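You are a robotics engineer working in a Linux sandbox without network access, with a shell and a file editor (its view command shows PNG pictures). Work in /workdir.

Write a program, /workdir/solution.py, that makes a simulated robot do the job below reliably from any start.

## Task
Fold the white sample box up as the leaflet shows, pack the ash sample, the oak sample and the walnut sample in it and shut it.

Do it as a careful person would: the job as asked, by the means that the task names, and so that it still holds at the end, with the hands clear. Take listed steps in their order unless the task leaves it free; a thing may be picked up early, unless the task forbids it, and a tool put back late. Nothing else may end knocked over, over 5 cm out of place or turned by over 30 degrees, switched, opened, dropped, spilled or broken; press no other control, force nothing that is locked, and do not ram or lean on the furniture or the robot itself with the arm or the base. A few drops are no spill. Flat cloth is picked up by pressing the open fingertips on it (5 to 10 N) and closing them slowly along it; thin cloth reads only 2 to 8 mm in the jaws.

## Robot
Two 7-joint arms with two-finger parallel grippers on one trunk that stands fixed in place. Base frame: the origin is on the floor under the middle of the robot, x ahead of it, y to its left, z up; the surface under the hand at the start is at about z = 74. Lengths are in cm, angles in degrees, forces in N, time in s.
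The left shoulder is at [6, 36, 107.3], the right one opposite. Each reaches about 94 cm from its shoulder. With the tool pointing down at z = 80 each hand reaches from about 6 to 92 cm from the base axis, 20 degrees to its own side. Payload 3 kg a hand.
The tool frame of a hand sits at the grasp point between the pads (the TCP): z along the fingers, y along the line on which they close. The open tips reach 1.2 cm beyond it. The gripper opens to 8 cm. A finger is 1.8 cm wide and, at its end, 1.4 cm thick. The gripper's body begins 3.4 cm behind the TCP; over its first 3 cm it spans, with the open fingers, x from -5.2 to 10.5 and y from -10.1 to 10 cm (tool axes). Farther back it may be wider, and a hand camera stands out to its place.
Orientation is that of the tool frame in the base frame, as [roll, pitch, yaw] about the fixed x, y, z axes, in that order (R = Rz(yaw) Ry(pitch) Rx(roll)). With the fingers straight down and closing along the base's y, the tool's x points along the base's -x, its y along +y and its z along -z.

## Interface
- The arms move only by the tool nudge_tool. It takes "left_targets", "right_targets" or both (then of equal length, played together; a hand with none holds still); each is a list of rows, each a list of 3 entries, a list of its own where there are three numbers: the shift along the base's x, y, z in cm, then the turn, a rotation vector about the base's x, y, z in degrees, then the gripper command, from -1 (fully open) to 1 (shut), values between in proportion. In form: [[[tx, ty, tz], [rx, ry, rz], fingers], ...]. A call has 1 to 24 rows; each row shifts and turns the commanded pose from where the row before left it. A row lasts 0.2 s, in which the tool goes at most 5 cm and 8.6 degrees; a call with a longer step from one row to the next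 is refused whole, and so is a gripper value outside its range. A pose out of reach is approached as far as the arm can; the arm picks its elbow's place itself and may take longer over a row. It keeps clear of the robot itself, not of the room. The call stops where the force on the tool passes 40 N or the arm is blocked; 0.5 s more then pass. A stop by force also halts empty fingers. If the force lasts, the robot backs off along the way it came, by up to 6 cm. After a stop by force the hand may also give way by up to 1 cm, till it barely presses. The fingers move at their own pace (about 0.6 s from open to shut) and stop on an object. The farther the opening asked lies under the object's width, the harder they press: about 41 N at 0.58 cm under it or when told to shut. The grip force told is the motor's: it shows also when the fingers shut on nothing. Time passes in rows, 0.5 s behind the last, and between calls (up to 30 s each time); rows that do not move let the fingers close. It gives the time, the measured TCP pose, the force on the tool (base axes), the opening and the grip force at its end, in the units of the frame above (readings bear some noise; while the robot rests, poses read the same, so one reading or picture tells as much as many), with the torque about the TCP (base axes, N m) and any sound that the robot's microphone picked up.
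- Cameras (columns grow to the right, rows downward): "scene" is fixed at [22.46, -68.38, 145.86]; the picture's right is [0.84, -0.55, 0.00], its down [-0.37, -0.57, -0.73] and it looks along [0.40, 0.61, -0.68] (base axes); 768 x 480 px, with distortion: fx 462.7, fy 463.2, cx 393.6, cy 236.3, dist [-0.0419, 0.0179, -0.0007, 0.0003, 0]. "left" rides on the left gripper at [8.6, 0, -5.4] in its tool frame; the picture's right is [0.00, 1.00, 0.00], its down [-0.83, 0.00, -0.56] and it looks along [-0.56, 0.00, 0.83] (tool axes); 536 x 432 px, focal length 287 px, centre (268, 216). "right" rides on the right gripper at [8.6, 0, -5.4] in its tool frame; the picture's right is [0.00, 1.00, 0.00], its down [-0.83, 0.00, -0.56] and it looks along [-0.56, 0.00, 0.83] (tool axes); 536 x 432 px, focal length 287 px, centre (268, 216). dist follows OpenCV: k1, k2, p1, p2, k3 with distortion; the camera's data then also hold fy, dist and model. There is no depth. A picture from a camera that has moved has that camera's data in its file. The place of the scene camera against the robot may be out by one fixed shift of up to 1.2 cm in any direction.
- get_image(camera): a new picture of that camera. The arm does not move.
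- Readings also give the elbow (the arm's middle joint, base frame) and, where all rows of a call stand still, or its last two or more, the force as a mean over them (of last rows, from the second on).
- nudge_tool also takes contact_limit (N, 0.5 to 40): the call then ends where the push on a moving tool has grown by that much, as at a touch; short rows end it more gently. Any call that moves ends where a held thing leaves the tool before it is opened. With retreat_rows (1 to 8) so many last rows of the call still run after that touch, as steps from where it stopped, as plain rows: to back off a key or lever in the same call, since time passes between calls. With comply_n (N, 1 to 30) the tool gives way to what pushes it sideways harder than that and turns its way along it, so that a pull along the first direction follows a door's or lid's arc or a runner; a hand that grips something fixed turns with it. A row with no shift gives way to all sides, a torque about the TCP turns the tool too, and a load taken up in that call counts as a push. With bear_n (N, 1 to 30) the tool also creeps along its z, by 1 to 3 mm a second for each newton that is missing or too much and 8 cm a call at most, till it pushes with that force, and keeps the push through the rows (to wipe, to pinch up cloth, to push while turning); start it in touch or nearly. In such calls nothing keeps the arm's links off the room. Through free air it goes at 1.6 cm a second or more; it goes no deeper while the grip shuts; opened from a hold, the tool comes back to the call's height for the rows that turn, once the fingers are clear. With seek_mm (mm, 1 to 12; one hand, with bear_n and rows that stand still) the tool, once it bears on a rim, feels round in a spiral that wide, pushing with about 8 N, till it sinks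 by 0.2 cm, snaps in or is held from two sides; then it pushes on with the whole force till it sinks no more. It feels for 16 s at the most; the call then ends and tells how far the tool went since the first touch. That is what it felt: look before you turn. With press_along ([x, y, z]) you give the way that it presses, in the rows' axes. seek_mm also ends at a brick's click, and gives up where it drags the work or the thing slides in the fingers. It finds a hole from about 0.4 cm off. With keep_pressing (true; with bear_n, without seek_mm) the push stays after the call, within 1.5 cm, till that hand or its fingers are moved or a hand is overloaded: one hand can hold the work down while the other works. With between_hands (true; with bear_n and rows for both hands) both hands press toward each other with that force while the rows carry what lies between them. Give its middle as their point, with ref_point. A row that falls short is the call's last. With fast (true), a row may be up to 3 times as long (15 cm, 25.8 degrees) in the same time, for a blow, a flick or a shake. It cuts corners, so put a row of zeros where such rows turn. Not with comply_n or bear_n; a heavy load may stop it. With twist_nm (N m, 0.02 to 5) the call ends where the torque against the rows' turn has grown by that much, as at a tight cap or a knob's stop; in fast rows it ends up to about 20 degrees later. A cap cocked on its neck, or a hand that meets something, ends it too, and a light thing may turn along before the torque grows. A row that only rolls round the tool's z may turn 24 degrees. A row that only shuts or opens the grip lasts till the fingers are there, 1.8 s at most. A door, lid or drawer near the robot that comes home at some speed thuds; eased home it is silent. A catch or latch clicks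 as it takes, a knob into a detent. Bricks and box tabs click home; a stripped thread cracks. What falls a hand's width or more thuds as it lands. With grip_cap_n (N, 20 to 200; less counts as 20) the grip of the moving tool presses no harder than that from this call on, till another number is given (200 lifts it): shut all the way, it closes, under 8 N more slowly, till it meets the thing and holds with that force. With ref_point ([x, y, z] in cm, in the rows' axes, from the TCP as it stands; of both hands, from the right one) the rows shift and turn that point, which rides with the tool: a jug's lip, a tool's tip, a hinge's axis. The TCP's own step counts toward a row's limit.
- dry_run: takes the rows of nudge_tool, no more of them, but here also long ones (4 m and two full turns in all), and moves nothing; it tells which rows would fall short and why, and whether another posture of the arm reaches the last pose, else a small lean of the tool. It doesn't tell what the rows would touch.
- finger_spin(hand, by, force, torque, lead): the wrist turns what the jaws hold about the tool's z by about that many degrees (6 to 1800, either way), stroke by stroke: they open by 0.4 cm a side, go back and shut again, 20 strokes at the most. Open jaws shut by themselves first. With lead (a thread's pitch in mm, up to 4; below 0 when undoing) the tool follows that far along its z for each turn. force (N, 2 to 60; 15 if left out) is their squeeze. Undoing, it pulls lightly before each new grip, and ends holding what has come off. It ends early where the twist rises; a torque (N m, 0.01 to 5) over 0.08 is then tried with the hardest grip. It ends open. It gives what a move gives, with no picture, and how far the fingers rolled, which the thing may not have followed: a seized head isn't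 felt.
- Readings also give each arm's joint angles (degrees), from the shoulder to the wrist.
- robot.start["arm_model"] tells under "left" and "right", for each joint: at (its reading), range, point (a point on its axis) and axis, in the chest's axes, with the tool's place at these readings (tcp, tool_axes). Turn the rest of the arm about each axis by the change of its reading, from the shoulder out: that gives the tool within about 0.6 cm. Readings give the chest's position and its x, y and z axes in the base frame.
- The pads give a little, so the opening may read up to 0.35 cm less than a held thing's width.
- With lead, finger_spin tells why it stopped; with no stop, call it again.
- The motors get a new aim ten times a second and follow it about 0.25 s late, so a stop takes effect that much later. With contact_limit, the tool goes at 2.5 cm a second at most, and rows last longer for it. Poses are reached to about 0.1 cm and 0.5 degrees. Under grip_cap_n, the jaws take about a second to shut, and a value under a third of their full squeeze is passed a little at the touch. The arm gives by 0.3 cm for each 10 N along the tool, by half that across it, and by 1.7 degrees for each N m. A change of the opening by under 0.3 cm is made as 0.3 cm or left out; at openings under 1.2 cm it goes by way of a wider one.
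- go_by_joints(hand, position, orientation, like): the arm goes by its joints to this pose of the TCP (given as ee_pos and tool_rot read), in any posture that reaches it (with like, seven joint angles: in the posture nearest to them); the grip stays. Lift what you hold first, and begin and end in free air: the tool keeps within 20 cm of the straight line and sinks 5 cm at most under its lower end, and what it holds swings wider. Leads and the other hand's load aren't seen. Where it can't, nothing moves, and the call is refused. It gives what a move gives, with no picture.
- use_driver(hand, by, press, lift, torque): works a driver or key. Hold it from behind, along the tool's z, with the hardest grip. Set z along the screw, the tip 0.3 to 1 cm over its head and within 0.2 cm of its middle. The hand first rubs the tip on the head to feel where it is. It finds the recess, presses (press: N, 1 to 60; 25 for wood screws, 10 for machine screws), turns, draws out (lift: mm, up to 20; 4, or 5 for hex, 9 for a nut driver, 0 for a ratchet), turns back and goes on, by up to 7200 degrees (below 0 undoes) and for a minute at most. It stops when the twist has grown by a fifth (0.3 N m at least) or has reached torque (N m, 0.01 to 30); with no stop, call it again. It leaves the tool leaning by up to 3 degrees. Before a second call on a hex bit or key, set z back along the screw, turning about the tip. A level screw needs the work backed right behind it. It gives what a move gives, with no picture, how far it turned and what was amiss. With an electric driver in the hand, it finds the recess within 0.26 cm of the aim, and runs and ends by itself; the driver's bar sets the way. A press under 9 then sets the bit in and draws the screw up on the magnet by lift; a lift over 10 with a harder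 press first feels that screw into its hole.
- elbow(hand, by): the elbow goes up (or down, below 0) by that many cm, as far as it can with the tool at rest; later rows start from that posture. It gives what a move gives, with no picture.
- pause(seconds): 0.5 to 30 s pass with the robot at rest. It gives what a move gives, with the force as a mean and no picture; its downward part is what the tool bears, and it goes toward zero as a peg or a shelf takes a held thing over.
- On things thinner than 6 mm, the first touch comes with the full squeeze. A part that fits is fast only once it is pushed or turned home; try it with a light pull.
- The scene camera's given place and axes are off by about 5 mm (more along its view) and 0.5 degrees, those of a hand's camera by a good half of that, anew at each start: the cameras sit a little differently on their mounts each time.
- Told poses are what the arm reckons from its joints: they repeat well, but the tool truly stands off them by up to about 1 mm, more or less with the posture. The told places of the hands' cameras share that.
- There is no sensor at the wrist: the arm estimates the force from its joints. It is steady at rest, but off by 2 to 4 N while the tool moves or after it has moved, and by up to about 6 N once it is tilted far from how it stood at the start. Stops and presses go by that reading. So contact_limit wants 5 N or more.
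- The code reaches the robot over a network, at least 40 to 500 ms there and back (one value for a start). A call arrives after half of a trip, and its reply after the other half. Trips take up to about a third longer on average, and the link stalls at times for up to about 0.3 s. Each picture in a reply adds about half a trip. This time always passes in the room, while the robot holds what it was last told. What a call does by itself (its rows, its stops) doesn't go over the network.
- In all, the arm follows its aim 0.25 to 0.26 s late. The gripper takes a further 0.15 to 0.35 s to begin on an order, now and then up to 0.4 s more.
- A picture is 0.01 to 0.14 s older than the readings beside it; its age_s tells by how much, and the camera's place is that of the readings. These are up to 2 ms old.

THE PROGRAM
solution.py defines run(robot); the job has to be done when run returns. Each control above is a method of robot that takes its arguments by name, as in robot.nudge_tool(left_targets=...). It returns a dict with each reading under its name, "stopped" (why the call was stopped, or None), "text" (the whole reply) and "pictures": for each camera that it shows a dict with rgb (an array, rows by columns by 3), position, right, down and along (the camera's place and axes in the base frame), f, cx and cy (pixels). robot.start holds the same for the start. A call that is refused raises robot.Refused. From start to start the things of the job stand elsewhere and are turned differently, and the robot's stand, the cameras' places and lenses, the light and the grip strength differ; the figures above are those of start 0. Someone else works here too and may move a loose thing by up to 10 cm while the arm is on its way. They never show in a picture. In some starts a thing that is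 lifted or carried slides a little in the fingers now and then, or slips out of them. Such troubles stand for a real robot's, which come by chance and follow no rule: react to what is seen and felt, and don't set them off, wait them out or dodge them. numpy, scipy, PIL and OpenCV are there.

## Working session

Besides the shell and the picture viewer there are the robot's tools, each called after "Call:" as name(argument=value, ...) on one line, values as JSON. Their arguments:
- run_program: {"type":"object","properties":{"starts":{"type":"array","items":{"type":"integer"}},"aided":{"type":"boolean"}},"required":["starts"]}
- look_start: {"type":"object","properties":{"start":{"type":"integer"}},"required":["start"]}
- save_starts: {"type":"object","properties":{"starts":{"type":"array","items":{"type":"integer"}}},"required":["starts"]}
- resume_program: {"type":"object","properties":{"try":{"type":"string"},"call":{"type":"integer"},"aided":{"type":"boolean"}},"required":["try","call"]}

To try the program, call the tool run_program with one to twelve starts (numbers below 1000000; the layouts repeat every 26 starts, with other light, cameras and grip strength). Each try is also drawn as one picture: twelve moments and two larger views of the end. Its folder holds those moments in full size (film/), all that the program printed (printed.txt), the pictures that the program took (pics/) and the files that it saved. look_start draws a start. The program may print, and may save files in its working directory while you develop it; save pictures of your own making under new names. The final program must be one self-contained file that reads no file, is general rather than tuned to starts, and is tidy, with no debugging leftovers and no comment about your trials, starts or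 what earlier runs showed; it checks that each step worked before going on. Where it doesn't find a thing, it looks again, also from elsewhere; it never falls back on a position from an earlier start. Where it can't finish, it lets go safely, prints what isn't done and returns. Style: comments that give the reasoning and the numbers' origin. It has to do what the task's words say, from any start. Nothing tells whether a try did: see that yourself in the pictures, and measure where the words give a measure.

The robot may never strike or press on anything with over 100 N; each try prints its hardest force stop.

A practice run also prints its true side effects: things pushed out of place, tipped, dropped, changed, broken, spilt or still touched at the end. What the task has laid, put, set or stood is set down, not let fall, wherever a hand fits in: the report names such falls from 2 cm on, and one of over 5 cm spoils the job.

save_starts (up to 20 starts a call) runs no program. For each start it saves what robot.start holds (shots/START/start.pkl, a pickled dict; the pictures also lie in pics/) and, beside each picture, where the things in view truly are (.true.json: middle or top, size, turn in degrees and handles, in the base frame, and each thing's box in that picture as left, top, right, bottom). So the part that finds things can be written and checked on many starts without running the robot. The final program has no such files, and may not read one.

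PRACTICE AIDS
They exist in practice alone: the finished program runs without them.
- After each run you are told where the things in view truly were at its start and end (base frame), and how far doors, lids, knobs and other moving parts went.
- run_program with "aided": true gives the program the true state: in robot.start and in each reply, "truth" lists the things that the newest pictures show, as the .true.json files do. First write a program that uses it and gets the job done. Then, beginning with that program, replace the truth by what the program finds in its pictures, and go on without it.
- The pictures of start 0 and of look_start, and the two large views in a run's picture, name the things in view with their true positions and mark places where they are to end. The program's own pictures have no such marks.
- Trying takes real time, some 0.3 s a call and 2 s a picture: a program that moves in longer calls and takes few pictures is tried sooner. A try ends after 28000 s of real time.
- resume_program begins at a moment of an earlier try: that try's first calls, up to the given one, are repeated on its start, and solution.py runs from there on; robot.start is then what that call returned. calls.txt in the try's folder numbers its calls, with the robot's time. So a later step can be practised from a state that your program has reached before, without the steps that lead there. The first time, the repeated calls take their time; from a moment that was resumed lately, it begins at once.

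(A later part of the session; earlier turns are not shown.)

```bash
cd /workdir && cat src/a_base.py src/b_model.py
```

```text
"""Fold the white sample box as its leaflet shows, pack the three wood samples and shut it.

Lengths are in cm, angles in degrees and forces in N. The box frame has its origin on the table under the
middle of the box's floor. Y points to the front wall, X to the side that lies farther from the robot.
"""
import itertools
import math

import cv2
import numpy as np
from scipy import ndimage, optimize, spatial
from scipy.spatial.transform import Rotation

X, Y, Z = np.eye(3)
TABLE = 74.0  # height of the table top, from the task


class Stuck(Exception):
    """A step that could not be done."""


class Blocked(Exception):
    """A hand met something on its way; worth a new look and another try."""


def vec(*parts):
    return np.array(parts, float)


def norm(v):
    return np.linalg.norm(v, axis=-1)


def unit(v):
    return v / (norm(v)[..., None] + 1e-9)


def sind(angle):
    return np.sin(np.radians(angle))


def cosd(angle):
    return np.cos(np.radians(angle))


def wrap(angle, period=360):
    return (angle + period / 2) % period - period / 2


def turning(axis, angles):
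    """Rotation matrices about a unit axis, for one angle or an array of them."""
    cross = np.cross(np.eye(3), axis)
    angles = np.asarray(angles, float)[..., None, None]
    return np.eye(3) + sind(angles) * cross + (1 - cosd(angles)) * (cross @ cross)


def arc(out, length, angle):
    """Where the end of a strip is, from its crease, when it has been raised from the direction `out`."""
    return length * (out * cosd(angle) + Z * sind(angle))


def span(half, step):
    """Values from -half to half."""
    return step * np.arange(-round(half / step), round(half / step) + 1)


# ---------------------------------------------------------------------------------------------------------
# The things: the box as a tree of hinged panels, and a sample as a block
# ---------------------------------------------------------------------------------------------------------

CARD = 0.3  # thickness of the card; the creases turn about its middle


def both_sides(name, parent, outline):
    """A panel of the far side and its mirror image on the near side."""
    return {f'{side} {name}': (parent.format(side), [(sign * x, y) for x, y in outline])
            for side, sign in (('far', 1), ('near', -1))}


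# Each panel's parent and its outline on the flat blank, measured in pictures. An outline begins with the
# two ends of the panel's crease.
PANELS = {
    **both_sides('side', 'floor', [(9.15, -8.32), (9.15, 8.32), (14.15, 8.32), (14.15, -8.32)]),
    **both_sides('back ear', '{} side', [(9.55, -8.32), (13.97, -8.32), (13.97, -12), (12.93, -14.07), (9.55, -14.07)]),
    **both_sides('front ear', '{} side', [(9.55, 8.32), (13.97, 8.32), (13.97, 12.3), (12.93, 14.35), (9.55, 14.35)]),
    'front wall': ('floor', [(-9.25, 8.66), (9.25, 8.66), (9.25, 13.56), (-9.25, 13.56)]),
    'wall top': ('front wall', [(-8.95, 13.56), (8.95, 13.56), (8.95, 14.24), (-8.95, 14.24)]),
    'inner wall': ('wall top', [(-8.98, 14.24), (8.98, 14.24), (8.68, 18.95), (-8.68, 18.95)]),
    'back wall': ('floor', [(-9.15, -8.66), (9.15, -8.66), (9.15, -13.56), (-9.15, -13.56)]),
    'lid': ('back wall', [(-8.69, -13.56), (8.69, -13.56), (8.69, -29.86), (-8.69, -29.86)]),
    **both_sides('wing', 'lid', [(8.69, -29.4), (8.69, -14.05), (10.5, -14.88), (11.9, -16.68), (12.9, -18.75),
                                 (12.9, -27.73)]),
    'flap': ('lid', [(-8.3, -29.86), (8.3, -29.86), (7.15, -34.08), (-7.15, -34.08)]),
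}
FLOOR = [(9.15, 8.66), (9.15, -8.66), (-9.15, -8.66), (-9.15, 8.66)]


class Edge:
    """A straight edge of a flat, convex face, with marks along it to be compared with pictures."""

    def __init__(self, a, b, inside):
        self.middle, self.length = (a + b) / 2, norm(b - a)
        self.along = (b - a) / self.length
        inward = inside - a - self.along * ((inside - a) @ self.along)
        self.inward = inward / norm(inward)
        n = round(self.length)
        points = a + np.outer(np.arange(n) + 0.5, b - a) / max(n, 1)
        points = points[(points[:, 1] < 18.9) | (np.abs(np.abs(points[:, 0]) - 5.1) > 2)]  # not across the two tabs
        # A mark is a point on the edge and two helpers, just along the edge and just inside the face.
        self.marks = points[:, None] + 0.1 * np.array([0 * a, self.along, self.inward])


def edges(outline, z):
    corners = np.c_[outline, np.full(len(outline), z)]
    return [Edge(a, b, corners.mean(0)) for a, b in zip(corners, np.roll(corners, -1, 0))]


def carried(frame, marks):
    rotation, shift = frame
    return np.einsum('nij,mkj->nmki', rotation, marks, optimize=True) + shift[:, None, None]


class Thing:
    """A thing on the table. Its state is x, y, turn and whatever else its kind needs."""

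    NAMES = ['x', 'y', 'turn']

    def __init__(self, *state):
        self.state = np.zeros(len(self.NAMES))
        self.state[:len(state)] = state

    def __getitem__(self, name):
        return self.state[self.NAMES.index(name)]

    def __setitem__(self, name, value):
        self.state[self.NAMES.index(name)] = value

    @property
    def centre(self):
        return vec(self['x'], self['y'], TABLE)

    @property
    def axes(self):
        return turning(Z, self['turn'])

    def point(self, local):
        return self.centre + np.asarray(local, float) @ self.axes.T

    def local(self, point):
        return (point - self.centre) @ self.axes

    def copy(self):
        return type(self)(*self.state)

    def varied(self, shifts):
        """All the states that the given shifts of single values combine to."""
        grid = np.stack(np.meshgrid(*shifts.values(), indexing='ij'), -1).reshape(-1, len(shifts))
        states = np.tile(self.state, (len(grid), 1))
        states[:, [self.NAMES.index(name) for name in shifts]] += grid
        return states

    @staticmethod
    def frame(states):
        return turning(Z, states[:, 2]), np.c_[states[:, :2], np.full(len(states), TABLE)]


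EDGES = {'floor': edges(FLOOR, CARD / 2), **{name: edges(PANELS[name][1], CARD / 2) for name in PANELS}}


def is_cut(panel, edge):
    """Whether the card ends at this edge of a panel, rather than going on in a crease."""
    return all(norm(edge.middle - EDGES[name][0].middle) > 0.6 for name in PANELS if panel in (name, PANELS[name][0]))


def with_riders(panels):
    """The panels and all that hang on them."""
    moving = list(panels)
    for name, (parent, _) in PANELS.items():
        if parent in moving:
            moving.append(name)
    return moving


class Box(Thing):
    NAMES = Thing.NAMES + list(PANELS)
    TOLERANCE = 0.17  # how far an edge may be from its mark
    # All the marks on the flat blank, the panel that each is on, and whether it's on a cut edge
    MARKS, OWNER, CUT = map(np.array, zip(*[(mark, panel, is_cut(panel, edge))
                                            for panel in EDGES for edge in EDGES[panel] for mark in edge.marks]))

    def expect(self, angles):
        for name, angle in angles.items():
            self[name] = angle

    def encloses(self, points):
        """Whether points lie between the walls."""
        return np.all(np.abs(self.local(points)[..., :2]) < (9.3, 8.5), -1)

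    def lid_slope(self):
        """The angle over the table at which the lid's end stands from the back wall's foot."""
        _, back, up = arc(Y, 4.9, self['back wall']) + arc(Y, 16.3, self['back wall'] + self['lid'])
        return math.degrees(math.atan2(up, back))

    def front_strip(self):
        """How far the inner wall's free edge is from the front wall's foot, and at what angle over the table."""
        angles = np.cumsum([self['front wall'], self['wall top'], self['inner wall']])
        _, out, up = sum(arc(Y, length, angle) for length, angle in zip((4.9, 0.68, 4.71), angles))
        return math.hypot(out, up), math.degrees(math.atan2(up, out))

    def frames(self, states):
        """For each panel, the rotations and shifts that carry it from the flat blank to its place."""
        frames = {'floor': self.frame(states)}
        for i, (name, (parent, _)) in enumerate(PANELS.items()):
            crease = EDGES[name][0]
            fold = turning(np.cross(crease.inward, Z), states[:, 3 + i])
            rotation, shift = frames[parent]
            offset = crease.middle - fold @ crease.middle
            frames[name] = rotation @ fold, shift + np.einsum('nij,nj->ni', rotation, offset)
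        return frames

    def marks(self, states, eye, chosen=True):
        """The chosen marks, on the faces that their panels turn to the eye."""
        marks = []
        for panel, (rotation, shift) in self.frames(states).items():
            points = carried((rotation, shift), self.MARKS[chosen & (self.OWNER == panel)])
            normal = rotation[:, None, None, :, 2]
            side = np.sign(np.sum((eye - points[:, :1, :1]) * normal, -1, keepdims=True))
            marks.append(points + side * normal * CARD / 2)
        return np.concatenate(marks, 1)

    def hides(self, points, eye):
        """Which of the points lie behind a panel."""
        hidden = np.zeros(len(points), bool)
        for panel, (rotation, shift) in self.frames(self.state[None]).items():
            start, ends = (eye - shift[0]) @ rotation[0], (points - shift[0]) @ rotation[0]
            share = (start[2] - CARD / 2) / (start[2] - ends[:, 2] + 1e-9)
            hits = start + share[:, None] * (ends - start)
            inside = np.all([(hits - edge.middle) @ edge.inward > -0.1 for edge in EDGES[panel]], 0)
            hidden |= inside & (share > 0) & (share < 1)
        return hidden

    def showing(self, eye):
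        """Which marks can be made out. White on white can't: beside them must be the room, or the card's cut edge."""
        point, ahead, inside = self.marks(self.state[None], eye)[0].transpose(1, 0, 2)
        sight, inward = unit(point - eye), unit(inside - point)
        across = unit(np.cross(sight, ahead - point))
        beside = point - 1.5 * CARD * across * np.sign(np.sum(across * inward, 1, keepdims=True))
        cut_shows = self.CUT & (CARD * np.sum(sight * inward, 1) > norm(point - eye) / 150)  # two pixels wide or more
        face_shows = np.abs(np.sum(across * inward, 1)) > 0.07  # not seen edge on
        return face_shows & ~self.hides(point, eye) & (cut_shows | ~self.hides(eye + 5 * (beside - eye), eye))

    @staticmethod
    def contrast(step):
        """How much whiter a face is than what lies beside it: the table and the card's cut edges are brown.

        From wood to card, the logarithm of blue over red rises by about 0.5. Half of that counts in full.
        """
        return step @ vec(-1, 0.35, 1) / 0.25


class Sample(Thing):
    NAMES = Thing.NAMES + ['ground']  # the height of what it lies on
    TOLERANCE = 0.25
    SIZE = vec(11, 4, 1.7)
    EDGES = edges([(5.5, 2), (-5.5, 2), (-5.5, -2), (5.5, -2)], SIZE[2])

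    def marks(self, states, eye, chosen=slice(None)):
        """Marks round the top, and again round the whole outline, which runs along the foot of the sides in sight."""
        top = carried(self.frame(states), np.concatenate([edge.marks for edge in self.EDGES])) + self['ground'] * Z
        facing = np.sum((eye - top[:, :, :1]) * (top[:, :, :1] - top[:, :, 2:]), -1, keepdims=True) > 0
        return np.concatenate([top, top - facing * Z * self.SIZE[2]], 1)[:, chosen]

    @property
    def rim(self):
        return self.point([edge.middle + edge.along * edge.length * k for edge in self.EDGES for k in span(0.5, 0.1)])

    def around(self, half_x, half_y):
        """States within so many cm of this one, turned every way."""
        return self.varied({'x': span(half_x, 0.8), 'y': span(half_y, 0.8), 'turn': np.arange(0, 180, 10)})

    @property
    def centre(self):
        return vec(self['x'], self['y'], TABLE + self['ground'])

    def gap(self, points):
        """How far points are from the sample, seen from above."""
        return norm(np.maximum(np.abs(self.local(points)) - self.SIZE / 2, 0)[..., :2])

    def showing(self, eye):
        return np.ones(2 * sum(len(edge.marks) for edge in self.EDGES), bool)

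    @staticmethod
    def contrast(step):
        """Any change of colour counts: a sample may be lighter or darker than what it lies on."""
        return norm(step) / 0.25
```

```bash
cd /workdir && cat src/c_vision.py src/d_motion.py
```

```text
# ---------------------------------------------------------------------------------------------------------
# Vision: the models' outlines are laid over the hand cameras' pictures
# ---------------------------------------------------------------------------------------------------------

class View:
    """A picture of a hand camera. `mount` corrects the camera's told place: a shift and a turn in its axes."""

    CLEAR_ROWS = 288  # the hand's own fingers show below this row

    def __init__(self, picture, mount):
        self.picture, self.mount = picture, mount
        rgb = cv2.GaussianBlur(np.asarray(picture['rgb'], np.float32), (0, 0), 0.7)
        self.colours = np.log(rgb + 8)  # differences of logarithms don't depend on light or colour cast
        self.told_axes = np.array([picture[axis] for axis in ('right', 'down', 'along')], float).T

    @property
    def eye(self):
        return self.picture['position'] + self.told_axes @ self.mount[:3]

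    def project(self, points):
        """The points' pixels, and how many pixels a cm takes there."""
        axes = self.told_axes @ Rotation.from_rotvec(self.mount[3:], degrees=True).as_matrix()
        seen = (points - self.eye) @ axes
        scale = self.picture['f'] / np.maximum(seen[..., 2], 0.1)
        return seen[..., :2] * scale[..., None] + (self.picture['cx'], self.picture['cy']), scale

    def covers(self, pixels):
        return np.all((pixels > 3) & (pixels < (self.colours.shape[1] - 4, self.CLEAR_ROWS)), -1)

    def colour(self, pixels):
        """Colours at a two-dimensional array of pixels."""
        return cv2.remap(self.colours, pixels.astype(np.float32), None, cv2.INTER_LINEAR,
                         borderMode=cv2.BORDER_REPLICATE)

    def crossings(self, marks):
        """The marks' pixels, the direction across their edges into the face, and the scale."""
        pixels, scale = self.project(marks)
        along, inward = pixels[..., 1, :] - pixels[..., 0, :], pixels[..., 2, :] - pixels[..., 0, :]
        across = along[..., ::-1] * (1, -1) / (norm(along)[..., None] + 1e-9)
        return pixels[..., 0, :], across * np.sign(np.sum(across * inward, -1, keepdims=True)), scale[..., 0]

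    def evidence(self, thing, marks, reach):
        """For each mark, from 1 where the thing's edge runs within `reach` cm of it to 0 where none does.

        The mark itself is looked at too, as a thin cut edge may lie between the two spots beside it.
        """
        pixels, across, scale = self.crossings(marks)
        across = across * np.maximum(reach * scale, 1.5)[..., None]
        inner, outer = pixels + across, pixels - across
        face = self.colour(inner)
        contrast = np.maximum(thing.contrast(face - self.colour(outer)), thing.contrast(face - self.colour(pixels)))
        return np.clip(contrast, -0.5, 1) * (self.covers(inner) & self.covers(outer))

    def in_sight(self, thing):
        """The thing's marks as it stands, and which of them this picture should show."""
        marks = thing.marks(thing.state[None], self.eye)[0]
        return marks, self.covers(self.project(marks[:, 0])[0]) & thing.showing(self.eye)

    def matches(self, thing, reach):
        """The marks that have an edge within `reach` pixels, where that edge is, and the way across it."""
        marks, shown = self.in_sight(thing)
        pixels, across, scale = self.crossings(marks)
        offsets = span(reach + 1.5, 0.25)
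        colours = self.colour(pixels[:, None] + offsets[:, None] * across[:, None])
        steps = thing.contrast(colours[:, 12:] - colours[:, :-12])  # over three pixels
        offsets = offsets[6:-6]
        best = np.argmax(steps * (1 - 0.5 * (offsets / reach) ** 2), 1)
        near = np.abs(offsets - offsets[best, None]) <= 2
        peak = np.max(steps * near, 1, keepdims=True)
        weights = near * np.maximum(steps - 0.7 * peak, 1e-9)
        found = pixels + across * (weights @ offsets / weights.sum(1))[:, None]
        good = np.flatnonzero(shown & (peak[:, 0] > 0.35))
        return good, found[good], across[good]


def scores(views, thing, states, reach, chosen):
    """How well each of the states agrees with the views, at the marks chosen for each view."""
    return np.concatenate([
        sum(view.evidence(thing, thing.marks(part, view.eye, mask), reach).sum(1) for view, mask in zip(views, chosen))
        for part in np.array_split(states, len(states) // 1000 + 1)])


def search(views, thing, shifts, reach, usable=True, every=1):
    """Moves the thing by the best of the shifts. Of those that fit about equally well, the smallest wins."""
    states, chosen = thing.varied(shifts), [thing.showing(view.eye) & usable for view in views]
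    chosen = [mask & (np.cumsum(mask) % every == 0) for mask in chosen]
    cost = norm((states - thing.state)[:, :2]) / reach / every
    thing.state = states[np.argmax(scores(views, thing, states, reach, chosen) - cost)]


def close_in(views, thing, start, usable=True):
    """Searches for the thing's place in ever finer steps; the first step is `start` cm."""
    lever = 20 if isinstance(thing, Box) else 5  # from the middle to the outermost edges
    for step in start / 2.0 ** np.arange(round(math.log2(start / 0.15)) + 1):
        shifts = {'x': span(2 * step, step), 'y': span(2 * step, step), 'turn': span(3, 1) * math.degrees(step / lever)}
        search(views, thing, shifts, step, usable)


def adjust(views, matches, thing, names, mounts=()):
    """Fits the named values of the state, and the cameras' mounts if given, to the edges that were matched.

    Values that the pictures say little about stay where they are, within about 0.5 cm or 3 degrees. The mounts
    stay near zero, within the 0.3 cm and 0.3 degrees, more along the view, that the task gives for them.
    """
    slots = [thing.NAMES.index(name) for name in names]
    start, expected = np.concatenate([thing.state[slots], *mounts]), np.r_[thing.state[slots], [0] * 6 * len(mounts)]
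    slack = np.r_[[0.5 if name in ('x', 'y') else 3 for name in names], [0.3, 0.3, 0.45, 0.3, 0.3, 0.3] * len(mounts)]

    def apply(values):
        for i, mount in enumerate(mounts):
            mount[:] = values[len(slots) + 6 * i:][:6]
        state = thing.state.copy()
        state[slots] = values[:len(slots)]
        return state

    def misfit(values):
        state, parts = apply(values), [(values - expected) / slack]
        for view, (good, found, across) in zip(views, matches):
            pixels = view.project(thing.marks(state[None], view.eye)[0, good, 0])[0]
            parts.append(np.sum((pixels - found) * across, 1) / 0.7)  # edges are found to about 0.7 pixels
        return np.concatenate(parts)

    loss = 'soft_l1' if mounts else 'cauchy'  # the mounts may have several pixels to go
    bounds = start - 4 * slack, start + 4 * slack
    thing.state = apply(optimize.least_squares(misfit, start, bounds=bounds, loss=loss, x_scale=slack, max_nfev=15).x)


def refine(views, thing, names, reaches=(4, 3)):
    for reach in reaches:
        adjust(views, [view.matches(thing, reach) for view in views], thing, names)


def findings(views, thing, among=True):
    """For each cm of edge that the views should show, whether they do."""
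    found = []
    for view in views:
        marks, shown = view.in_sight(thing)
        found.extend((view.evidence(thing, marks[None], thing.TOLERANCE)[0] > 0.4)[shown & among])
    return np.array(found)


def agreement(views, thing, among=True):
    """The share of the edges in sight that the pictures bear out; 0 if less than 8 cm of them is in sight."""
    found = findings(views, thing, among)
    return found.mean() if len(found) >= 8 else 0.0


def support(views, thing):
    """What speaks for a state. Edges are often matched by chance but seldom missed, so a miss weighs more."""
    return np.sum(np.where(findings(views, thing), 1, -3))


def find_angles(views, box, ranges):
    """Sets the angles of one or two creases, each within its range.

    All combinations are rated by the cut edges that move with them. Those that do better than their neighbours
    are rated again by the whole box, with what they would hide. The expected angles stay unless they do clearly worse.
    """
    grids = {name: np.arange(*limits, 1.0) - box[name] for name, limits in ranges.items()}
    states = box.varied(grids)
    if 'inner wall' in ranges:  # the wall's top is too narrow to be seen well, and it bends about as much
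        states[:, box.NAMES.index('wall top')] = states[:, box.NAMES.index('inner wall')]
    moving = box.CUT & np.isin(box.OWNER, with_riders(ranges))
    rating = scores(views, box, states, 0.15, [moving] * len(views)).reshape([len(grid) for grid in grids.values()])
    peaks = np.flatnonzero(rating == ndimage.maximum_filter(rating, 5))
    best = max((Box(*state) for state in states[peaks[np.argsort(-rating.flat[peaks])[:40]]]),
               key=lambda box: support(views, box))
    if support(views, best) > support(views, box) + 8:
        box.state = best.state


def misfits(views, box, marks, limit):
    found = findings(views, box, marks)
    return len(found) >= 8 and found.mean() < limit


def find_folds(views, box, ranges):
    """Fits the creases in `ranges` and the box's place. Sides, ears and wings may have given way a little, too."""
    if ranges:
        find_angles(views, box, ranges)
    for name in PANELS:
        if name.startswith(('far', 'near')) and box[name] > 15 and misfits(views, box, Box.OWNER == name, 0.7):
            other = box.copy()
            find_angles(views, other, {name: (box[name] - 16, box[name] + 16)})
            if agreement(views, other, Box.OWNER == name) > 0.75:
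                box.state = other.state
    refine(views, box, [*Thing.NAMES, *ranges] + ['wall top'] * ('inner wall' in ranges))


def find_box(views, known, bent):
    """The box as the views show it, if they do. It may have been moved, and the creases of the given panels bent."""
    # The walls and the lid can't go far beyond square, since they come to lie on the ears and the sides.
    ranges = {name: (-10, 94 if name in ('front wall', 'back wall', 'lid') else 112) for name in bent}
    still, fitting = ~np.isin(Box.OWNER, with_riders(bent)), []
    # The first guess is that all is about as expected. The next ones trust only the unbent panels and search wider.
    for usable, distance in ((True, 0.6), (still, 0.15), (still, 0.6), (still, 15)):
        box = known.copy()
        if distance > 1.2:
            shifts = {'x': span(distance, 1.5), 'y': span(distance, 1.5), 'turn': span(40, 4)}
            search(views, box, shifts, 1.5, usable, every=3)
        close_in(views, box, min(distance, 1.2), usable)
        find_folds(views, box, ranges)
        if agreement(views, box) < 0.83:  # the other hand may hide a sixth of the edges
            find_folds(views, box, ranges)  # the place is better known now
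        share = agreement(views, box)
        if share > 0.6 and not misfits(views, box, ~still, 0.6):
            fitting.append(box)
            if share >= 0.83:
                break
    return max(fitting, key=lambda box: support(views, box), default=None)


def find_blank(views, mounts):
    """Searches the table within the arms' reach for the flat blank, lying any way round.

    The mounts are fitted roughly too: a camera that is told 1 cm too low makes the blank look 3 % too small.
    """
    box = Box(64, -10, 0)
    search(views, box, {'x': span(22, 2), 'y': span(28, 2), 'turn': span(180, 6)}, 2.0, every=5)
    close_in(views, box, 1.2)
    refine(views, box, Thing.NAMES, (10, 6))
    for reach in (10, 4):
        adjust(views, [view.matches(box, reach) for view in views], box, ['x', 'y'], mounts)
    return box


def calibrate(views, box, mounts):
    """Fits the cameras' mounts to views of the flat blank, taken with the hands turned two ways.

    Such views say little about the turn, so that is taken as the mean of what they show one by one.
    """
    copies = [box.copy() for _ in views]
    for view, copy in zip(views, copies):
        close_in([view], copy, 0.6)
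        refine([view], copy, Thing.NAMES)
    box.state = np.mean([copy.state for copy in copies], 0)
    adjust(views, [view.matches(copy, 4) for view, copy in zip(views, copies)], box, ['x', 'y'], mounts)


def samples_in(view, states):
    """The samples that a view shows whole, near any of the states."""
    states = states[view.covers(view.project(Thing.frame(states)[1])[0])]
    if not len(states):
        return []
    rating, found = scores([view], Sample(*states[0]), states, 0.6, [slice(None, None, 3)]), []
    for _ in range(15):
        if rating.max() < 0:
            break
        sample = Sample(*states[np.argmax(rating)])
        rating[norm(states[:, :2] - sample.state[:2]) < 2] = -np.inf
        close_in([view], sample, 0.6)
        refine([view], sample, Thing.NAMES)
        # The white label lies 3 cm off the middle. Even against the pale ash it is bluer by 0.1.
        patches = sample.point([[(middle + x, y, Sample.SIZE[2]) for x in span(1, 0.25) for y in span(0.75, 0.25)]
                                for middle in (-3, 0, 3)])
        colours = view.colour(view.project(patches)[0])
        one_end, middle, other_end = np.median(colours[..., 2] - colours[..., 0], 1)
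        labelled = max(one_end, other_end) - max(middle, min(one_end, other_end)) > 0.05
        sample.fit = agreement([view], sample)
        sample.darkness = np.ptp(np.percentile(colours[..., 2], (25, 88)))  # of the wood against its label
        if sample.fit > 0.8 and labelled and view.covers(view.project(sample.rim)[0]).all():
            found.append(sample)
    return distinct(found)


def distinct(samples):
    """Of finds that overlap, only the one that fits best."""
    kept = []
    for sample in sorted(samples, key=lambda sample: -sample.fit):
        spine = sample.point(np.outer(span(4, 1), X))
        if all(other.gap(spine).min() > 0.5 for other in kept):
            kept.append(sample)
    return kept


def table_grid(xs, ys):
    return np.stack(np.meshgrid(xs, ys, [TABLE], indexing='ij'), -1)[:, :, 0]


def off_blank(view, box, grid, margin):
    """Which points of a grid on the table the view shows, at least `margin` cells clear of the blank."""
    covered = box.hides(grid.reshape(-1, 3) - 0.1 * Z, view.eye).reshape(grid.shape[:2])
    return view.covers(view.project(grid)[0]) & ~ndimage.maximum_filter(covered, 2 * margin + 1)


def find_table_edge(views, box):
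    """The x of the table's front edge, which runs along y: the last long line that the views agree on.

    Lines on the floor lie far lower, so views from different x don't agree on them.
    """
    xs, lines = np.arange(30, box['x'], 0.2), []
    grid = table_grid(xs, np.arange(-55, 33, 0.4))
    for view in views:
        colours, shown = view.colour(view.project(grid)[0]), off_blank(view, box, grid, 4)
        steps = [(b - a)[both] for a, b, both in zip(colours, colours[2:], shown[:-2] & shown[2:])]
        # The grain of the top gives steps of up to 0.07, its edge 0.2 and more.
        steps = np.array([norm(np.median(step, 0)) if len(step) > 40 else 0 for step in steps])
        lines.append(xs[1:-1][(steps > 0.11) & (steps == ndimage.maximum_filter(steps, 5))])
    agreed = [(a + b) / 2 for a, b in itertools.product(*lines) if abs(a - b) < 1.2]
    return max(agreed, default=None)


def find_obstacles(views, box, edge):
    """Points of the table behind the blank that the leaflet or other grey things cover in all views of them."""
    grid = table_grid(np.arange(edge + 25, 104, 0.4), np.arange(-65, 45, 0.4))
    grey, bare = np.zeros((2, *grid.shape[:2]), bool)
    for view in views:
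        colours, shown = view.colour(view.project(grid)[0]), off_blank(view, box, grid, 2)
        blue = colours[..., 2] - colours[..., 0]
        if shown.any():
            wooden = blue < np.percentile(blue[shown], 15) + 0.3
            grey, bare = grey | shown & ~wooden, bare | shown & wooden
    # Patches under 5 cm across are samples or their labels.
    patches, _ = ndimage.label(grey & ~bare)
    large = np.unique(patches[ndimage.minimum_filter(patches > 0, 12)])
    return grid[np.isin(patches, large)][:, :2]


# ---------------------------------------------------------------------------------------------------------
# Motion
# ---------------------------------------------------------------------------------------------------------

TIP = 1.2  # the fingertips reach this far beyond the TCP
FINGER_HALF_WIDTH = 0.9
FINGER_THICKNESS = 1.4
OPEN = 8.0
NARROW = 1.3  # for touching things: fingers that press on each other jolt when they meet the table


class Pose:
    """A tool pose: its place, its turn about the upright, and how far the hand's body leans toward x and y.

    At yaw 0 the fingers close along y and the camera is on the robot's side of the hand.
    """

    def __init__(self, p, yaw=0.0, lean=(0, 0)):
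        self.p, self.yaw, self.lean = np.array(p, float), float(yaw), np.array(lean, float)[:2]

    @property
    def axes(self):
        tilt = Rotation.from_rotvec([-self.lean[1], self.lean[0], 0], degrees=True).as_matrix()
        return tilt @ turning(Z, self.yaw) @ np.diag([-1.0, 1.0, -1.0])

    def __add__(self, shift):
        return Pose(self.p + shift, self.yaw, self.lean)

    def at_height(self, z):
        return Pose((self.p[0], self.p[1], z), self.yaw, self.lean)

    def by(self, part):
        """The pose that puts this part of the hand, given in the tool's frame, where the TCP was."""
        return self + -(self.axes @ part)

    def toward(self, other, share):
        return Pose(self.p + share * (other.p - self.p), self.yaw + share * (other.yaw - self.yaw),
                    self.lean + share * (other.lean - self.lean))


class Hand:
    """One arm. `pose` follows the commanded pose, since the robot takes rows as steps from that."""

    def __init__(self, robot, name):
        self.robot, self.name, self.reply = robot, name, robot.start
        self.side = 1 if name == 'left' else -1
        self.shoulder = vec(6, 36 * self.side, 107.3)
        self.outward = -90 * self.side  # the yaw that turns the camera away from the other hand
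        self.mount = np.zeros(6)
        self.opening, self.clicks = self.width, 0
        self.pose = Pose((0, 0, 0))
        self.take_stock()

    def read(self, what):
        return np.array(self.reply[f'{self.name}_{what}'], float)

    @property
    def width(self):
        return float(self.read('gripper_width'))

    def take_stock(self):
        """Takes the measured pose for the commanded one."""
        axes = Rotation.from_euler('xyz', self.read('tool_rot'), degrees=True).as_matrix()
        up = -axes[:, 2]
        lean = up[:2] * math.degrees(math.atan2(norm(up[:2]), up[2])) / max(norm(up[:2]), 1e-9)
        twist = Pose(up, 0, lean).axes.T @ axes
        yaw = -math.degrees(math.atan2(twist[1, 0], twist[0, 0]))
        self.pose = Pose(self.read('ee_pos'), self.pose.yaw + wrap(yaw - self.pose.yaw), lean)

    def view(self):
        return View(self.robot.get_image(camera=self.name)['pictures'][self.name], self.mount)

    def reaches(self, pose):
        """By the arm's model the wrist lies 20.7 cm up the tool's axis and 8.8 cm off it, and between 21 and
        71.9 cm from the shoulder. The ends of that range are left out, as the elbow moves fast there."""
        up = -pose.axes[:, 2]
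        way = self.shoulder - pose.p - 20.7 * up
        across = norm(way - up * (way @ up)) - 8.8
        return across > 27 and math.hypot(across, way @ up) < 70.8

    def reaching_for(self, point):
        """The poses in reach that set the fingertips down at the point, the most upright first.

        They lean toward the shoulder, with the camera on either side, and stand on the tips' nearer edge.
        """
        way = (point - self.shoulder) * (1, 1, 0)
        way, yaw = way / norm(way), math.degrees(math.atan2(way[1], way[0]))
        for lean, (turn, sign) in itertools.product(range(0, 33, 4), ((0, 1), (2 * self.outward, -1))):
            pose = Pose(point - FINGER_HALF_WIDTH * way, yaw + turn, -lean * way).by((sign * FINGER_HALF_WIDTH, 0, TIP))
            if self.reaches(pose):
                yield pose

    def move(self, *way, step=4.0, opening=None, **options):
        """Goes through the poses in rows of at most `step` cm. Tells whether nothing stopped it."""
        self.opening = self.opening if opening is None else opening
        grip = float(np.clip(1 - 2 * self.opening / OPEN, -1, 1))
        stops = [self.pose]
        for goal in way or [self.pose]:
            start = stops[-1]
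            turn = math.hypot(goal.yaw - start.yaw, norm(goal.lean - start.lean))
            n = max(1, math.ceil(max(norm(goal.p - start.p) / step, turn / 7.5) - 1e-9))
            stops += [start.toward(goal, (i + 1) / n) for i in range(n)]
        rows = [[(b.p - a.p).tolist(), Rotation.from_matrix(b.axes @ a.axes.T).as_rotvec(degrees=True).tolist(), grip]
                for a, b in zip(stops, stops[1:])]
        for i in range(0, len(rows), 24):
            self.reply = self.robot.nudge_tool(**{self.name + '_targets': rows[i:i + 24]}, **options)
            self.clicks += self.reply['text'].partition('heard:')[2].count('click')
            free = not self.reply['stopped'] and 'short by' not in self.reply['text']
            self.pose = stops[min(i + 24, len(rows))]
            if not free:
                break
        if not free or 'bear_n' in options:
            self.take_stock()
        return free

    def press(self, newtons, along, *way, settle=0, **options):
        """Builds up a push during `settle` still rows and keeps it along the way."""
        return self.move(*[self.pose] * settle, *way, bear_n=newtons, press_along=along.tolist(), **options)

    def feel_down(self, pose, beyond):
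        """Comes down to a pose and a little beyond. Tells whether it touched something.

        The force reading errs by up to 4 N in motion, so a touch is twice that.
        """
        return not self.move(pose + -beyond * Z, step=0.2, contact_limit=8)

    def wait(self, seconds):
        self.reply = self.robot.pause(seconds=seconds)

    @property
    def pinches(self):
        """Whether the fingers are shut on card."""
        return self.opening == 0 and 0.1 < self.width < 0.7

    def rise(self, height):
        """Lets go of any card, and goes straight up till the TCP is at least this high over the table."""
        if self.pinches:
            self.move(opening=3.2)
        if self.pose.p[2] < TABLE + height - 0.2:
            self.move(self.pose.at_height(TABLE + height))
            self.take_stock()  # a hand that was pressing had been commanded deeper than it stood

    def swing(self, goal):
        """Goes by the joints into a posture with the elbow out, where the wrist is far from its singular pose.

        The elbow drifts during long straight moves, so each new approach starts from here.
        """
        angles = Rotation.from_matrix(goal.axes).as_euler('xyz', degrees=True)
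        like = [-55, 55, 62, 135, -70, 42, 50 + self.side * goal.yaw]
        try:
            self.reply = self.robot.go_by_joints(hand=self.name, position=goal.p.tolist(),
                                                 orientation=angles.tolist(), like=like)
        except self.robot.Refused:
            return  # nothing has moved, and the straight way is left
        self.pose = goal
        self.take_stock()

    def go(self, goal, opening=None, over=11):
        """Rises to `over` cm above the table, crosses, and comes down gently. Tells whether it got there."""
        above = goal.at_height(max(TABLE + over, goal.p[2]))
        self.rise(above.p[2] - TABLE)
        if norm(above.p - self.pose.p) > 6:
            self.swing(above + vec(0, 4 * self.side, 2))  # a little away from the other hand
        if not self.move(above, opening=opening, step=2.5):
            return False
        return above.p[2] - goal.p[2] < 0.05 or self.move(goal, step=1.0, contact_limit=12)

    def withdraw(self):
        """Waits high up on its own side."""
        self.go(Pose((48, 34 * self.side, TABLE + 28), self.outward / 2))
```

```bash
cd /workdir && sed -n 1,400p src/e_job.py
```

```text
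# ---------------------------------------------------------------------------------------------------------
# The job
# ---------------------------------------------------------------------------------------------------------

# Samples are carried no higher than they must be, in case they slip: 1 cm over one another or over the front wall.
LOW, HIGH = 2.8 * Z, 6.0 * Z


class Rim:
    """The free edge of a panel, and the poses in which a finger meets it.

    A flat panel offers nothing to get under. But the pad, pushed hard against the cut edge, takes it along
    by friction as it rises, and a crease that has been bent once keeps a little of the bend.
    """

    def __init__(self, job, hand, crease, out, length, yaw, lean=(0, 0), opening=OPEN):
        self.job, self.hand, self.crease, self.out, self.length = job, hand, vec(*crease, 0), out, length
        self.yaw, self.lean, self.opening = yaw, vec(*lean), opening
        facing = out @ Pose(out, yaw).axes
        if abs(facing[1]) > 0.5:
            # The outer finger's pad does the work. A slight outward tilt keeps the inner finger off the card.
            self.part, self.tilt = vec(0, facing[1] * opening / 2, TIP), 2.5
        else:
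            self.part, self.tilt = vec(-facing[0] * FINGER_HALF_WIDTH, 0, TIP), 0.0
        # Only the lower corner of a leaning pad reaches down beside the flat card, so that corner has to lead.
        self.skew = -5 * np.sign(np.cross(Z, vec(*lean, 0)) @ out)

    def pose(self, offset, tilt):
        lean = turning(Z, self.skew)[:2, :2] @ (self.lean + tilt * self.out[:2])
        return self.job.at(self.crease + offset, self.yaw + self.skew, lean, self.part)

    def beside(self):
        return self.pose(self.out * (self.length + 0.6), self.tilt)

    def meeting(self, angle, off=0.0, tilt=0.0, overlap=0.9):
        """The finger's face meets the edge, `overlap` cm from its tip. Once the panel is steeper, the tip meets it."""
        steep = max(angle, 90 - tilt)
        edge = Z * CARD / 2 + arc(self.out, self.length, angle) + arc(self.out, CARD / 2, angle - 90)
        return self.pose(edge - arc(self.out, overlap, steep) + arc(self.out, off, steep - 90), tilt)

    def touch_down(self, over):
        """Sets the finger on the table beside the edge."""
        if not self.hand.go(self.beside() + 0.9 * Z, self.opening, over):
            raise Blocked
        self.hand.feel_down(self.beside(), 0.5)
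        if 'left_still pressing with' not in self.hand.reply:  # a jolt ends the other hand's hold
            raise Blocked
        self.hand.move(self.hand.pose + -0.05 * Z)  # the card is only 0.3 cm thick, so every tenth counts

    def prise(self, push, angles):
        """Pushes on the edge and rises along its arc. Tells whether the edge still pushed back at the end."""
        hand, out, radius = self.hand, self.job.box.axes @ self.out, self.length
        idle = hand.read('wrist_force') @ out
        hand.move(hand.pose + -1.0 * out, step=0.12, contact_limit=7)  # a jolt here would overload the other hand
        if not hand.press(push, -out, settle=6):
            raise Blocked
        for start, end in zip((0, *angles), angles):
            # The push is kept up by creeping, which has to keep pace: under 1 cm a second while the edge is low.
            pace = (0.14 if end <= 30 else 0.25) * (radius / 4.5) ** 0.6
            steps = np.linspace(start, end, math.ceil(radius * math.radians(end - start) / pace) + 1)[1:]
            crease = hand.pose + -arc(out, radius, start)
            if not hand.press(push, -out, *[crease + arc(out, radius, angle) for angle in steps]):
                raise Blocked
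            held = hand.read('wrist_force') @ out - idle > 0.4 * push
            if not held and push > 12:  # gentler pushes are lost in the force reading's error
                break
        return held

    def back_off(self):
        self.hand.move(self.beside().at_height(self.hand.pose.p[2]), step=1.5)

    def break_crease(self):
        """A crease resists most at about 15 degrees. A hard pass beyond that leaves the edge off the table."""
        for over in (11, 0):
            self.touch_down(over)
            held = self.prise(15, (15, 29))
            self.back_off()
            if held:
                return
        raise Blocked

    def lift(self):
        """Raises the flat panel to about 50 degrees and stays on it."""
        if self.job.box.point(self.crease + self.length * self.out)[0] < self.job.edge - 0.8:
            self.tilt = 10  # the pad can lean in under an edge that overhangs the table
            if not self.hand.go(self.beside() + -0.7 * Z, self.opening):
                raise Blocked
        else:
            self.break_crease()
            self.touch_down(0)
        self.prise(10, (25, 48))

    def meet(self, angle):
        """Sets the finger behind a panel that already stands up."""
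        self.tilt = 0.0
        if not self.hand.go(self.meeting(angle, 1.0), self.opening):
            raise Blocked

    def fold(self, start, goal, seconds, tilt=0.0):
        """Pushes the panel over, holds it there, and follows it back.

        A crease springs back to half of the fold, or to 0.6 of it after being held for 12 s.
        """
        way = [self.meeting(start + share * (goal - start), 0, self.tilt + share * (tilt - self.tilt))
               for share in np.linspace(0, 1, 12)]
        if self.hand.move(*way, step=0.7, contact_limit=20) and seconds:
            self.hand.wait(seconds)
        self.hand.move(*[self.meeting(angle, 0.7, tilt) for angle in np.linspace(goal, 0.5 * goal, 6)], step=1.5)


class Job:
    # The lowest corners of the hand's body and of its camera, in the tool's frame
    HAND = np.array([(x, y, -3.4) for x in (-3.2, 3.2) for y in span(10, 2.5)]
                    + [(-5.2, 0, -4.3), (10.5, -2, -3.6), (10.5, 2, -3.6)])

    def __init__(self, robot):
        self.left, self.right = Hand(robot, 'left'), Hand(robot, 'right')
        self.box = self.edge = self.obstacles = self.work_x = self.work_y = None
        self.samples = []

    def at(self, point, yaw, lean=(0, 0), part=(0, 0, TIP)):
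        """The pose that puts a part of the hand, by default the fingertips, at a point of the box's frame."""
        return Pose(self.box.point(point), yaw + self.box['turn'], self.box.axes[:2, :2] @ lean).by(part)

    def achieve(self, what, done, act, check, tries=4):
        """Acts and checks until it's done."""
        for _ in range(tries):
            if done():
                return
            try:
                act()
            except Blocked:
                pass  # something wasn't where it had been seen, which the check will show
            check()
        if not done():
            raise Stuck(what)

    # ----- Looking ---------------------------------------------------------------------------------------

    def survey(self):
        """Finds the blank, the table's edge and what stands behind the blank."""
        for shift in (0, -3, 4):
            far, turned, near = [], [], []
            for hand, x in ((self.right, 45.5), (self.left, 41.5)):
                hand.mount[:] = 0
                for views, place, yaw in ((far, (68, 21, 104), 0), (turned, (60, 11, 100), hand.outward),
                                          (near, (x, 21, 108), 0)):
                    hand.go(Pose(vec(1, hand.side, 1) * place + vec(shift, 0, abs(shift)), yaw), OPEN)
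                    views.append(hand.view())
            self.box = find_blank(far + turned + near, [self.left.mount, self.right.mount])
            self.edge = find_table_edge(near, self.box)
            if self.edge and agreement(far + turned + near, self.box) > 0.85:
                break
        else:
            raise Stuck('finding the blank and the edge of the table')
        self.obstacles = spatial.KDTree(np.r_[find_obstacles(far, self.box, self.edge), [[200, 0]]])
        # The near side and wing are best lifted where they overhang the table, by 3 and 2 cm. If that
        # would cramp the arms, they lie on it instead, with room for a finger beside them.
        self.work_x = self.edge + (10.8 if self.edge > 41 else 17.5)
        self.work_y = np.interp(self.work_x, (58, 65), (-4, 0))  # the left hand has to reach across to the lid

    def has_room(self, pose, opening, samples):
        """Whether the hand fits in there. The leaflet leans back by over 0.4 cm for each cm of height."""
        fingers = [(x, sign * (opening / 2 + y), TIP) for x in (-0.9, 0.9) for y in (0, 1.7) for sign in (-1, 1)]
        points = pose.p + np.r_[fingers, self.HAND] @ pose.axes.T
        heights = points[:, 2] - TABLE
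        return (heights[len(fingers):].min() > 1.0
                and self.obstacles.query((points - 0.4 * np.outer(heights, X))[:, :2])[0].min() > 1.0
                and all(np.all(sample.gap(points[heights < 2.5]) > 0.4) for sample in samples))

    def fit(self, views, panels=()):
        """Brings the model up to date: its place and the angles of the given panels. Tells whether it fits."""
        box = find_box(views, self.box, panels)
        self.box = box or self.box
        return box is not None

    def views(self, hand, y, height, lean):
        """Pictures of the box from two places 14 cm apart, with the camera 8.6 cm farther out than `y`.

        A hand that leans outward sees farther along the box.
        """
        poses = [self.at((x, y, height), hand.outward, (0, lean * hand.side)) for x in (7, -7)]
        first, second = sorted(poses, key=lambda pose: norm(pose.p - hand.pose.p))
        hand.go(first, OPEN)
        view = hand.view()
        hand.move(second)
        return [view, hand.view()]

    def look(self, hand, y, *panels, height=19, lean=0, also=()):
        """Finds the box and the angles of the given panels, if need be from farther back and higher up."""
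        for back, up in ((0, 0), (5, 6), (10, 12)):
            if self.fit([*self.views(hand, y + back * hand.side, height + up, lean), *also], panels):
                return
        raise Stuck('finding the box again')

    def overlook(self):
        """Finds the flat blank again, from high enough to see all of it."""
        for y in (0, -12):
            self.right.go(Pose(self.box.point((0, -7, 32)) + vec(-9, y, 0)), over=32)
            if self.fit([self.right.view()]):
                return
        raise Stuck('finding the blank again')

    def calibrate(self):
        """Finds more exactly how the cameras sit, now that both can see the flat blank from close by."""
        for _ in range(3):
            views, rough = [], (self.left.mount.copy(), self.right.mount.copy())
            for hand, across, along in ((self.right, -12, -25), (self.left, 0, 12)):
                for pose in (self.at((-9, across, 30), 0), self.at((0, along, 22), hand.outward)):
                    hand.go(pose, OPEN)
                    views.append(hand.view())
                hand.withdraw()
            calibrate(views, self.box, [self.left.mount, self.right.mount])
            if min(agreement([view], self.box) for view in views) > 0.55:
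                return
            self.left.mount[:], self.right.mount[:] = rough
            self.place_blank()  # the views disagree: the blank has been moved meanwhile
        raise Stuck('measuring the blank')

    def find_samples(self, packed=()):
        """Looks from more and more places until it has seen all the samples but those known to be in the box."""
        def plausible(sample, eye):
            """Seen from aside, the walls and what lies between them make lines that can pass for a sample."""
            walled = self.box['front wall'] > 45 and self.box.encloses(sample.rim).any()
            return not walled and self.box.hides(sample.rim, eye).mean() < 0.2

        found = []
        for x, y in ((self.edge + 7.5, 22), (70, 16), (self.edge + 4, 12), (62, 30), (78, 20), (58, 8)):
            self.left.go(Pose((x, y, TABLE + 29)), OPEN)
            view = self.left.view()
            seen = samples_in(view, Sample(self.edge + 29, 12).around(30, 36))
            found = distinct(found + [sample for sample in seen if plausible(sample, view.eye)])
            self.samples = sorted([*packed, *found], key=lambda sample: -sample.fit)[:3]
            if len(self.samples) == 3:
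                return
        raise Stuck('finding the samples')

    # ----- Making room -----------------------------------------------------------------------------------

    @staticmethod
    def grasp(sample):
        """Across the sample's middle, where it hangs level, with the fingertips 0.5 cm over what it lies on."""
        return Pose(sample.centre + (0.5 + TIP) * Z, wrap(sample['turn'] + 60, 180) - 60)

    def can_grasp(self, sample, others):
        grasp = self.grasp(sample)
        return self.left.reaches(grasp) and self.has_room(grasp, 5.6, others)

    def others(self, sample):
        return [other for other in self.samples if other is not sample]

    def is_parked(self, sample):
        """Clear of the blank's working place and of the finger that lifts its front wall."""
        return sample.rim[:, 1].min() > self.work_y + 23

    def parking_place(self, sample):
        """The free place nearest to the table's edge, just beside where the blank will lie."""
        others = self.others(sample)
        for x in np.arange(self.edge + 6, 82):
            for y, turn in ((29.5, 90), (27, 0)):
                place = Sample(x + (0 if turn else 3.5), self.work_y + y, turn)
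                if self.can_grasp(place, others) and all(other.gap(place.rim).min() > 4 for other in others):
                    return place
        return None

    def pick(self, sample):
        """Takes a sample, after a last look from just above it. Tells whether it's in the hand."""
        hand = self.left
        hand.go(self.grasp(sample) + 12 * Z, 5.6)
        seen = [new for new in samples_in(hand.view(), sample.around(1.6, 1.6))
                if abs(wrap(new['turn'] - sample['turn'], 180)) < 10 and norm(new.centre - sample.centre) < 2.5]
        if not seen:
            return False
        grasp = self.grasp(seen[0])
        grasp.yaw = hand.pose.yaw + wrap(grasp.yaw - hand.pose.yaw, 180)
        hand.move(grasp + 6 * Z)
        if hand.move(grasp, step=0.8, contact_limit=10):
            hand.move(opening=0, grip_cap_n=200)
            if self.holds_sample():
                return True
            hand.move(opening=5.6)
        hand.rise(11)
        return False

    def holds_sample(self):
        return self.left.opening == 0 and abs(self.left.width - 3.9) < 0.4

    def carry(self, *way):
        """Tells whether the sample is still in the hand at the end of the way."""
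        return all(self.left.move(pose, step=2.5) and self.holds_sample() for pose in way)

    def set_down(self, pose):
        """Lowers the sample till it touches, and lets go only if it lies flat there."""
        hand = self.left
        free = hand.move(pose + 1.0 * Z, step=1.0, contact_limit=10)
        if free and hand.move(pose + -0.15 * Z, step=0.3, contact_limit=6) or hand.pose.p[2] < pose.p[2] + 0.6:
            hand.move(opening=4.5)
            return True
        return False

    def bring(self, sample, *way):
        """Lifts a sample as high as the way begins and sets it down at its end, or back where it was if it can't.

        Tells whether it was lost on the way.
        """
        hand, (*via, goal) = self.left, way
        if not self.pick(sample):
            return False
        start = hand.pose
        done = self.carry(start.at_height(via[0].p[2]), *via) and self.set_down(goal)
        lost = not done and not self.holds_sample()
        if not done and not lost:
            self.carry(*[pose.at_height(via[-1].p[2] + 3.5) for pose in (hand.pose, start)])  # an end may hang down
            self.set_down(start)
            hand.move(opening=4.5)
        hand.rise(11)
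        return lost

    def way_out(self, sample):
        """The shortest slide that brings a sample to where it can be taken, even if it lags by a third."""
        others = self.others(sample)
        for length, angle in itertools.product(range(4, 19, 2), (165, 180, 150, 195, 135, 210, 120, 90, 240, 270)):
            way = length * vec(cosd(angle), sind(angle), 0)
            early, late, end = (Sample(*sample.state[:3] + share * way) for share in (1 / 3, 2 / 3, 1))
            on_table = end['x'] > self.edge + 6 and end['y'] < max(31, sample['y'])
            if (on_table and self.can_grasp(late, others) and self.can_grasp(end, others)
                    and all(other.gap(early.rim).min() > 0.3 for other in others)):
                return way
        return -6 * X  # it will shove another one along

    def drag(self, sample, way):
        """Slides a sample that can't be taken where it lies, with the fingertips pressed on its top."""
        hand = self.left
        spots = sample.point([(x, 0, Sample.SIZE[2]) for x in (0, 2, -2, 4, -4)])
        poses = [pose for spot in spots for pose in hand.reaching_for(spot)
                 if self.has_room(pose, NARROW, self.others(sample))]
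        if not poses:
            raise Stuck('reaching a sample')
        if hand.go(poses[0] + 1.2 * Z, NARROW) and hand.feel_down(poses[0], 0.9):
            hand.press(7, -Z, hand.pose + way, settle=3, step=0.8)
        hand.rise(11)

    def clear_table(self):
        """Sets the samples down beside the place where the box will be folded."""
        def in_the_way():
            loose = [sample for sample in self.samples if not self.is_parked(sample)]
            return sorted(loose, key=lambda sample: norm(sample.centre - self.left.shoulder))

        def move_one():
            loose = in_the_way()
            free = [sample for sample in loose + self.samples if self.can_grasp(sample, self.others(sample))]
            if not set(loose) & set(free):
                return self.drag(loose[0], self.way_out(loose[0]))
            for sample in free:
                place = self.parking_place(sample)
                if place and (sample in loose or place['x'] < sample['x'] - 3):  # closing up the row makes room
                    return self.bring(sample, self.grasp(place) + LOW, self.grasp(place))

        self.right.withdraw()
        self.find_samples()
        self.achieve('making room', lambda: not in_the_way(), move_one, self.find_samples, tries=12)
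        self.left.withdraw()

    def misplacement(self, box):
        """How far the blank's two ends are from their working place in x, and its floor in y."""
        ends = box.point([(0, 12, 0), (0, -28, 0)])
        return vec(*(ends[:, 0] - self.work_x), box['y'] - self.work_y)

    def pushes(self, barred):
        """The ways in which a finger could push the blank: the spot, the hand, its poses and the blank's last place.

        A thin sheet that is pushed off its middle slides and turns; the lever is set against the sheet's
        mean square radius, 210 cm2 about a point 7 cm behind the floor's middle.
        """
        spots = [((x * sign, y), X * sign) for sign in (1, -1)
                 for x, y in ((8.8, 17.5), (14.1, 6), (14.1, -2), (14.0, -7), (13.9, -10), (12.9, -21), (12.9, -25.5))]
        spots += [((x, -34.1), -Y) for x in (-4, 0, 4)] + [((-11.2, 14.35), Y), ((0, 18.95), Y), ((11.2, 14.35), Y)]
        for name, out in (spot for spot in spots if spot[0] not in barred):
            spot, box = vec(*name, 0), self.box.copy()
            hand = self.left if box.point(spot)[1] > 0 else self.right
            reach = (box.point(spot) - hand.shoulder) * (1, 1, 0)
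            reach /= norm(reach)

            def finger(off):
                """The middle of the two fingertips, whose narrow side is turned toward the shoulder."""
                facing = box.axes @ out
                half = (FINGER_HALF_WIDTH * abs(facing @ reach)
                        + (NARROW / 2 + FINGER_THICKNESS) * norm(np.cross(facing, reach)))
                return box.point(spot + out * (half + off))

            start = finger(1.3)
            first = next((pose for pose in hand.reaching_for(start) if self.has_room(pose, NARROW, self.samples)), None)
            # A leaning finger's far edge is off the table, so it can only draw the blank toward the robot.
            if first is None or first.lean.any() and box.axes @ out @ reach < 0.5:
                continue
            way, lever = [first, first + (finger(0) - start)], np.cross(spot + 7 * Y, -out)[2]
            slide = 0.5 / (1 + lever ** 2 / 210)
            for _ in range(30):
```

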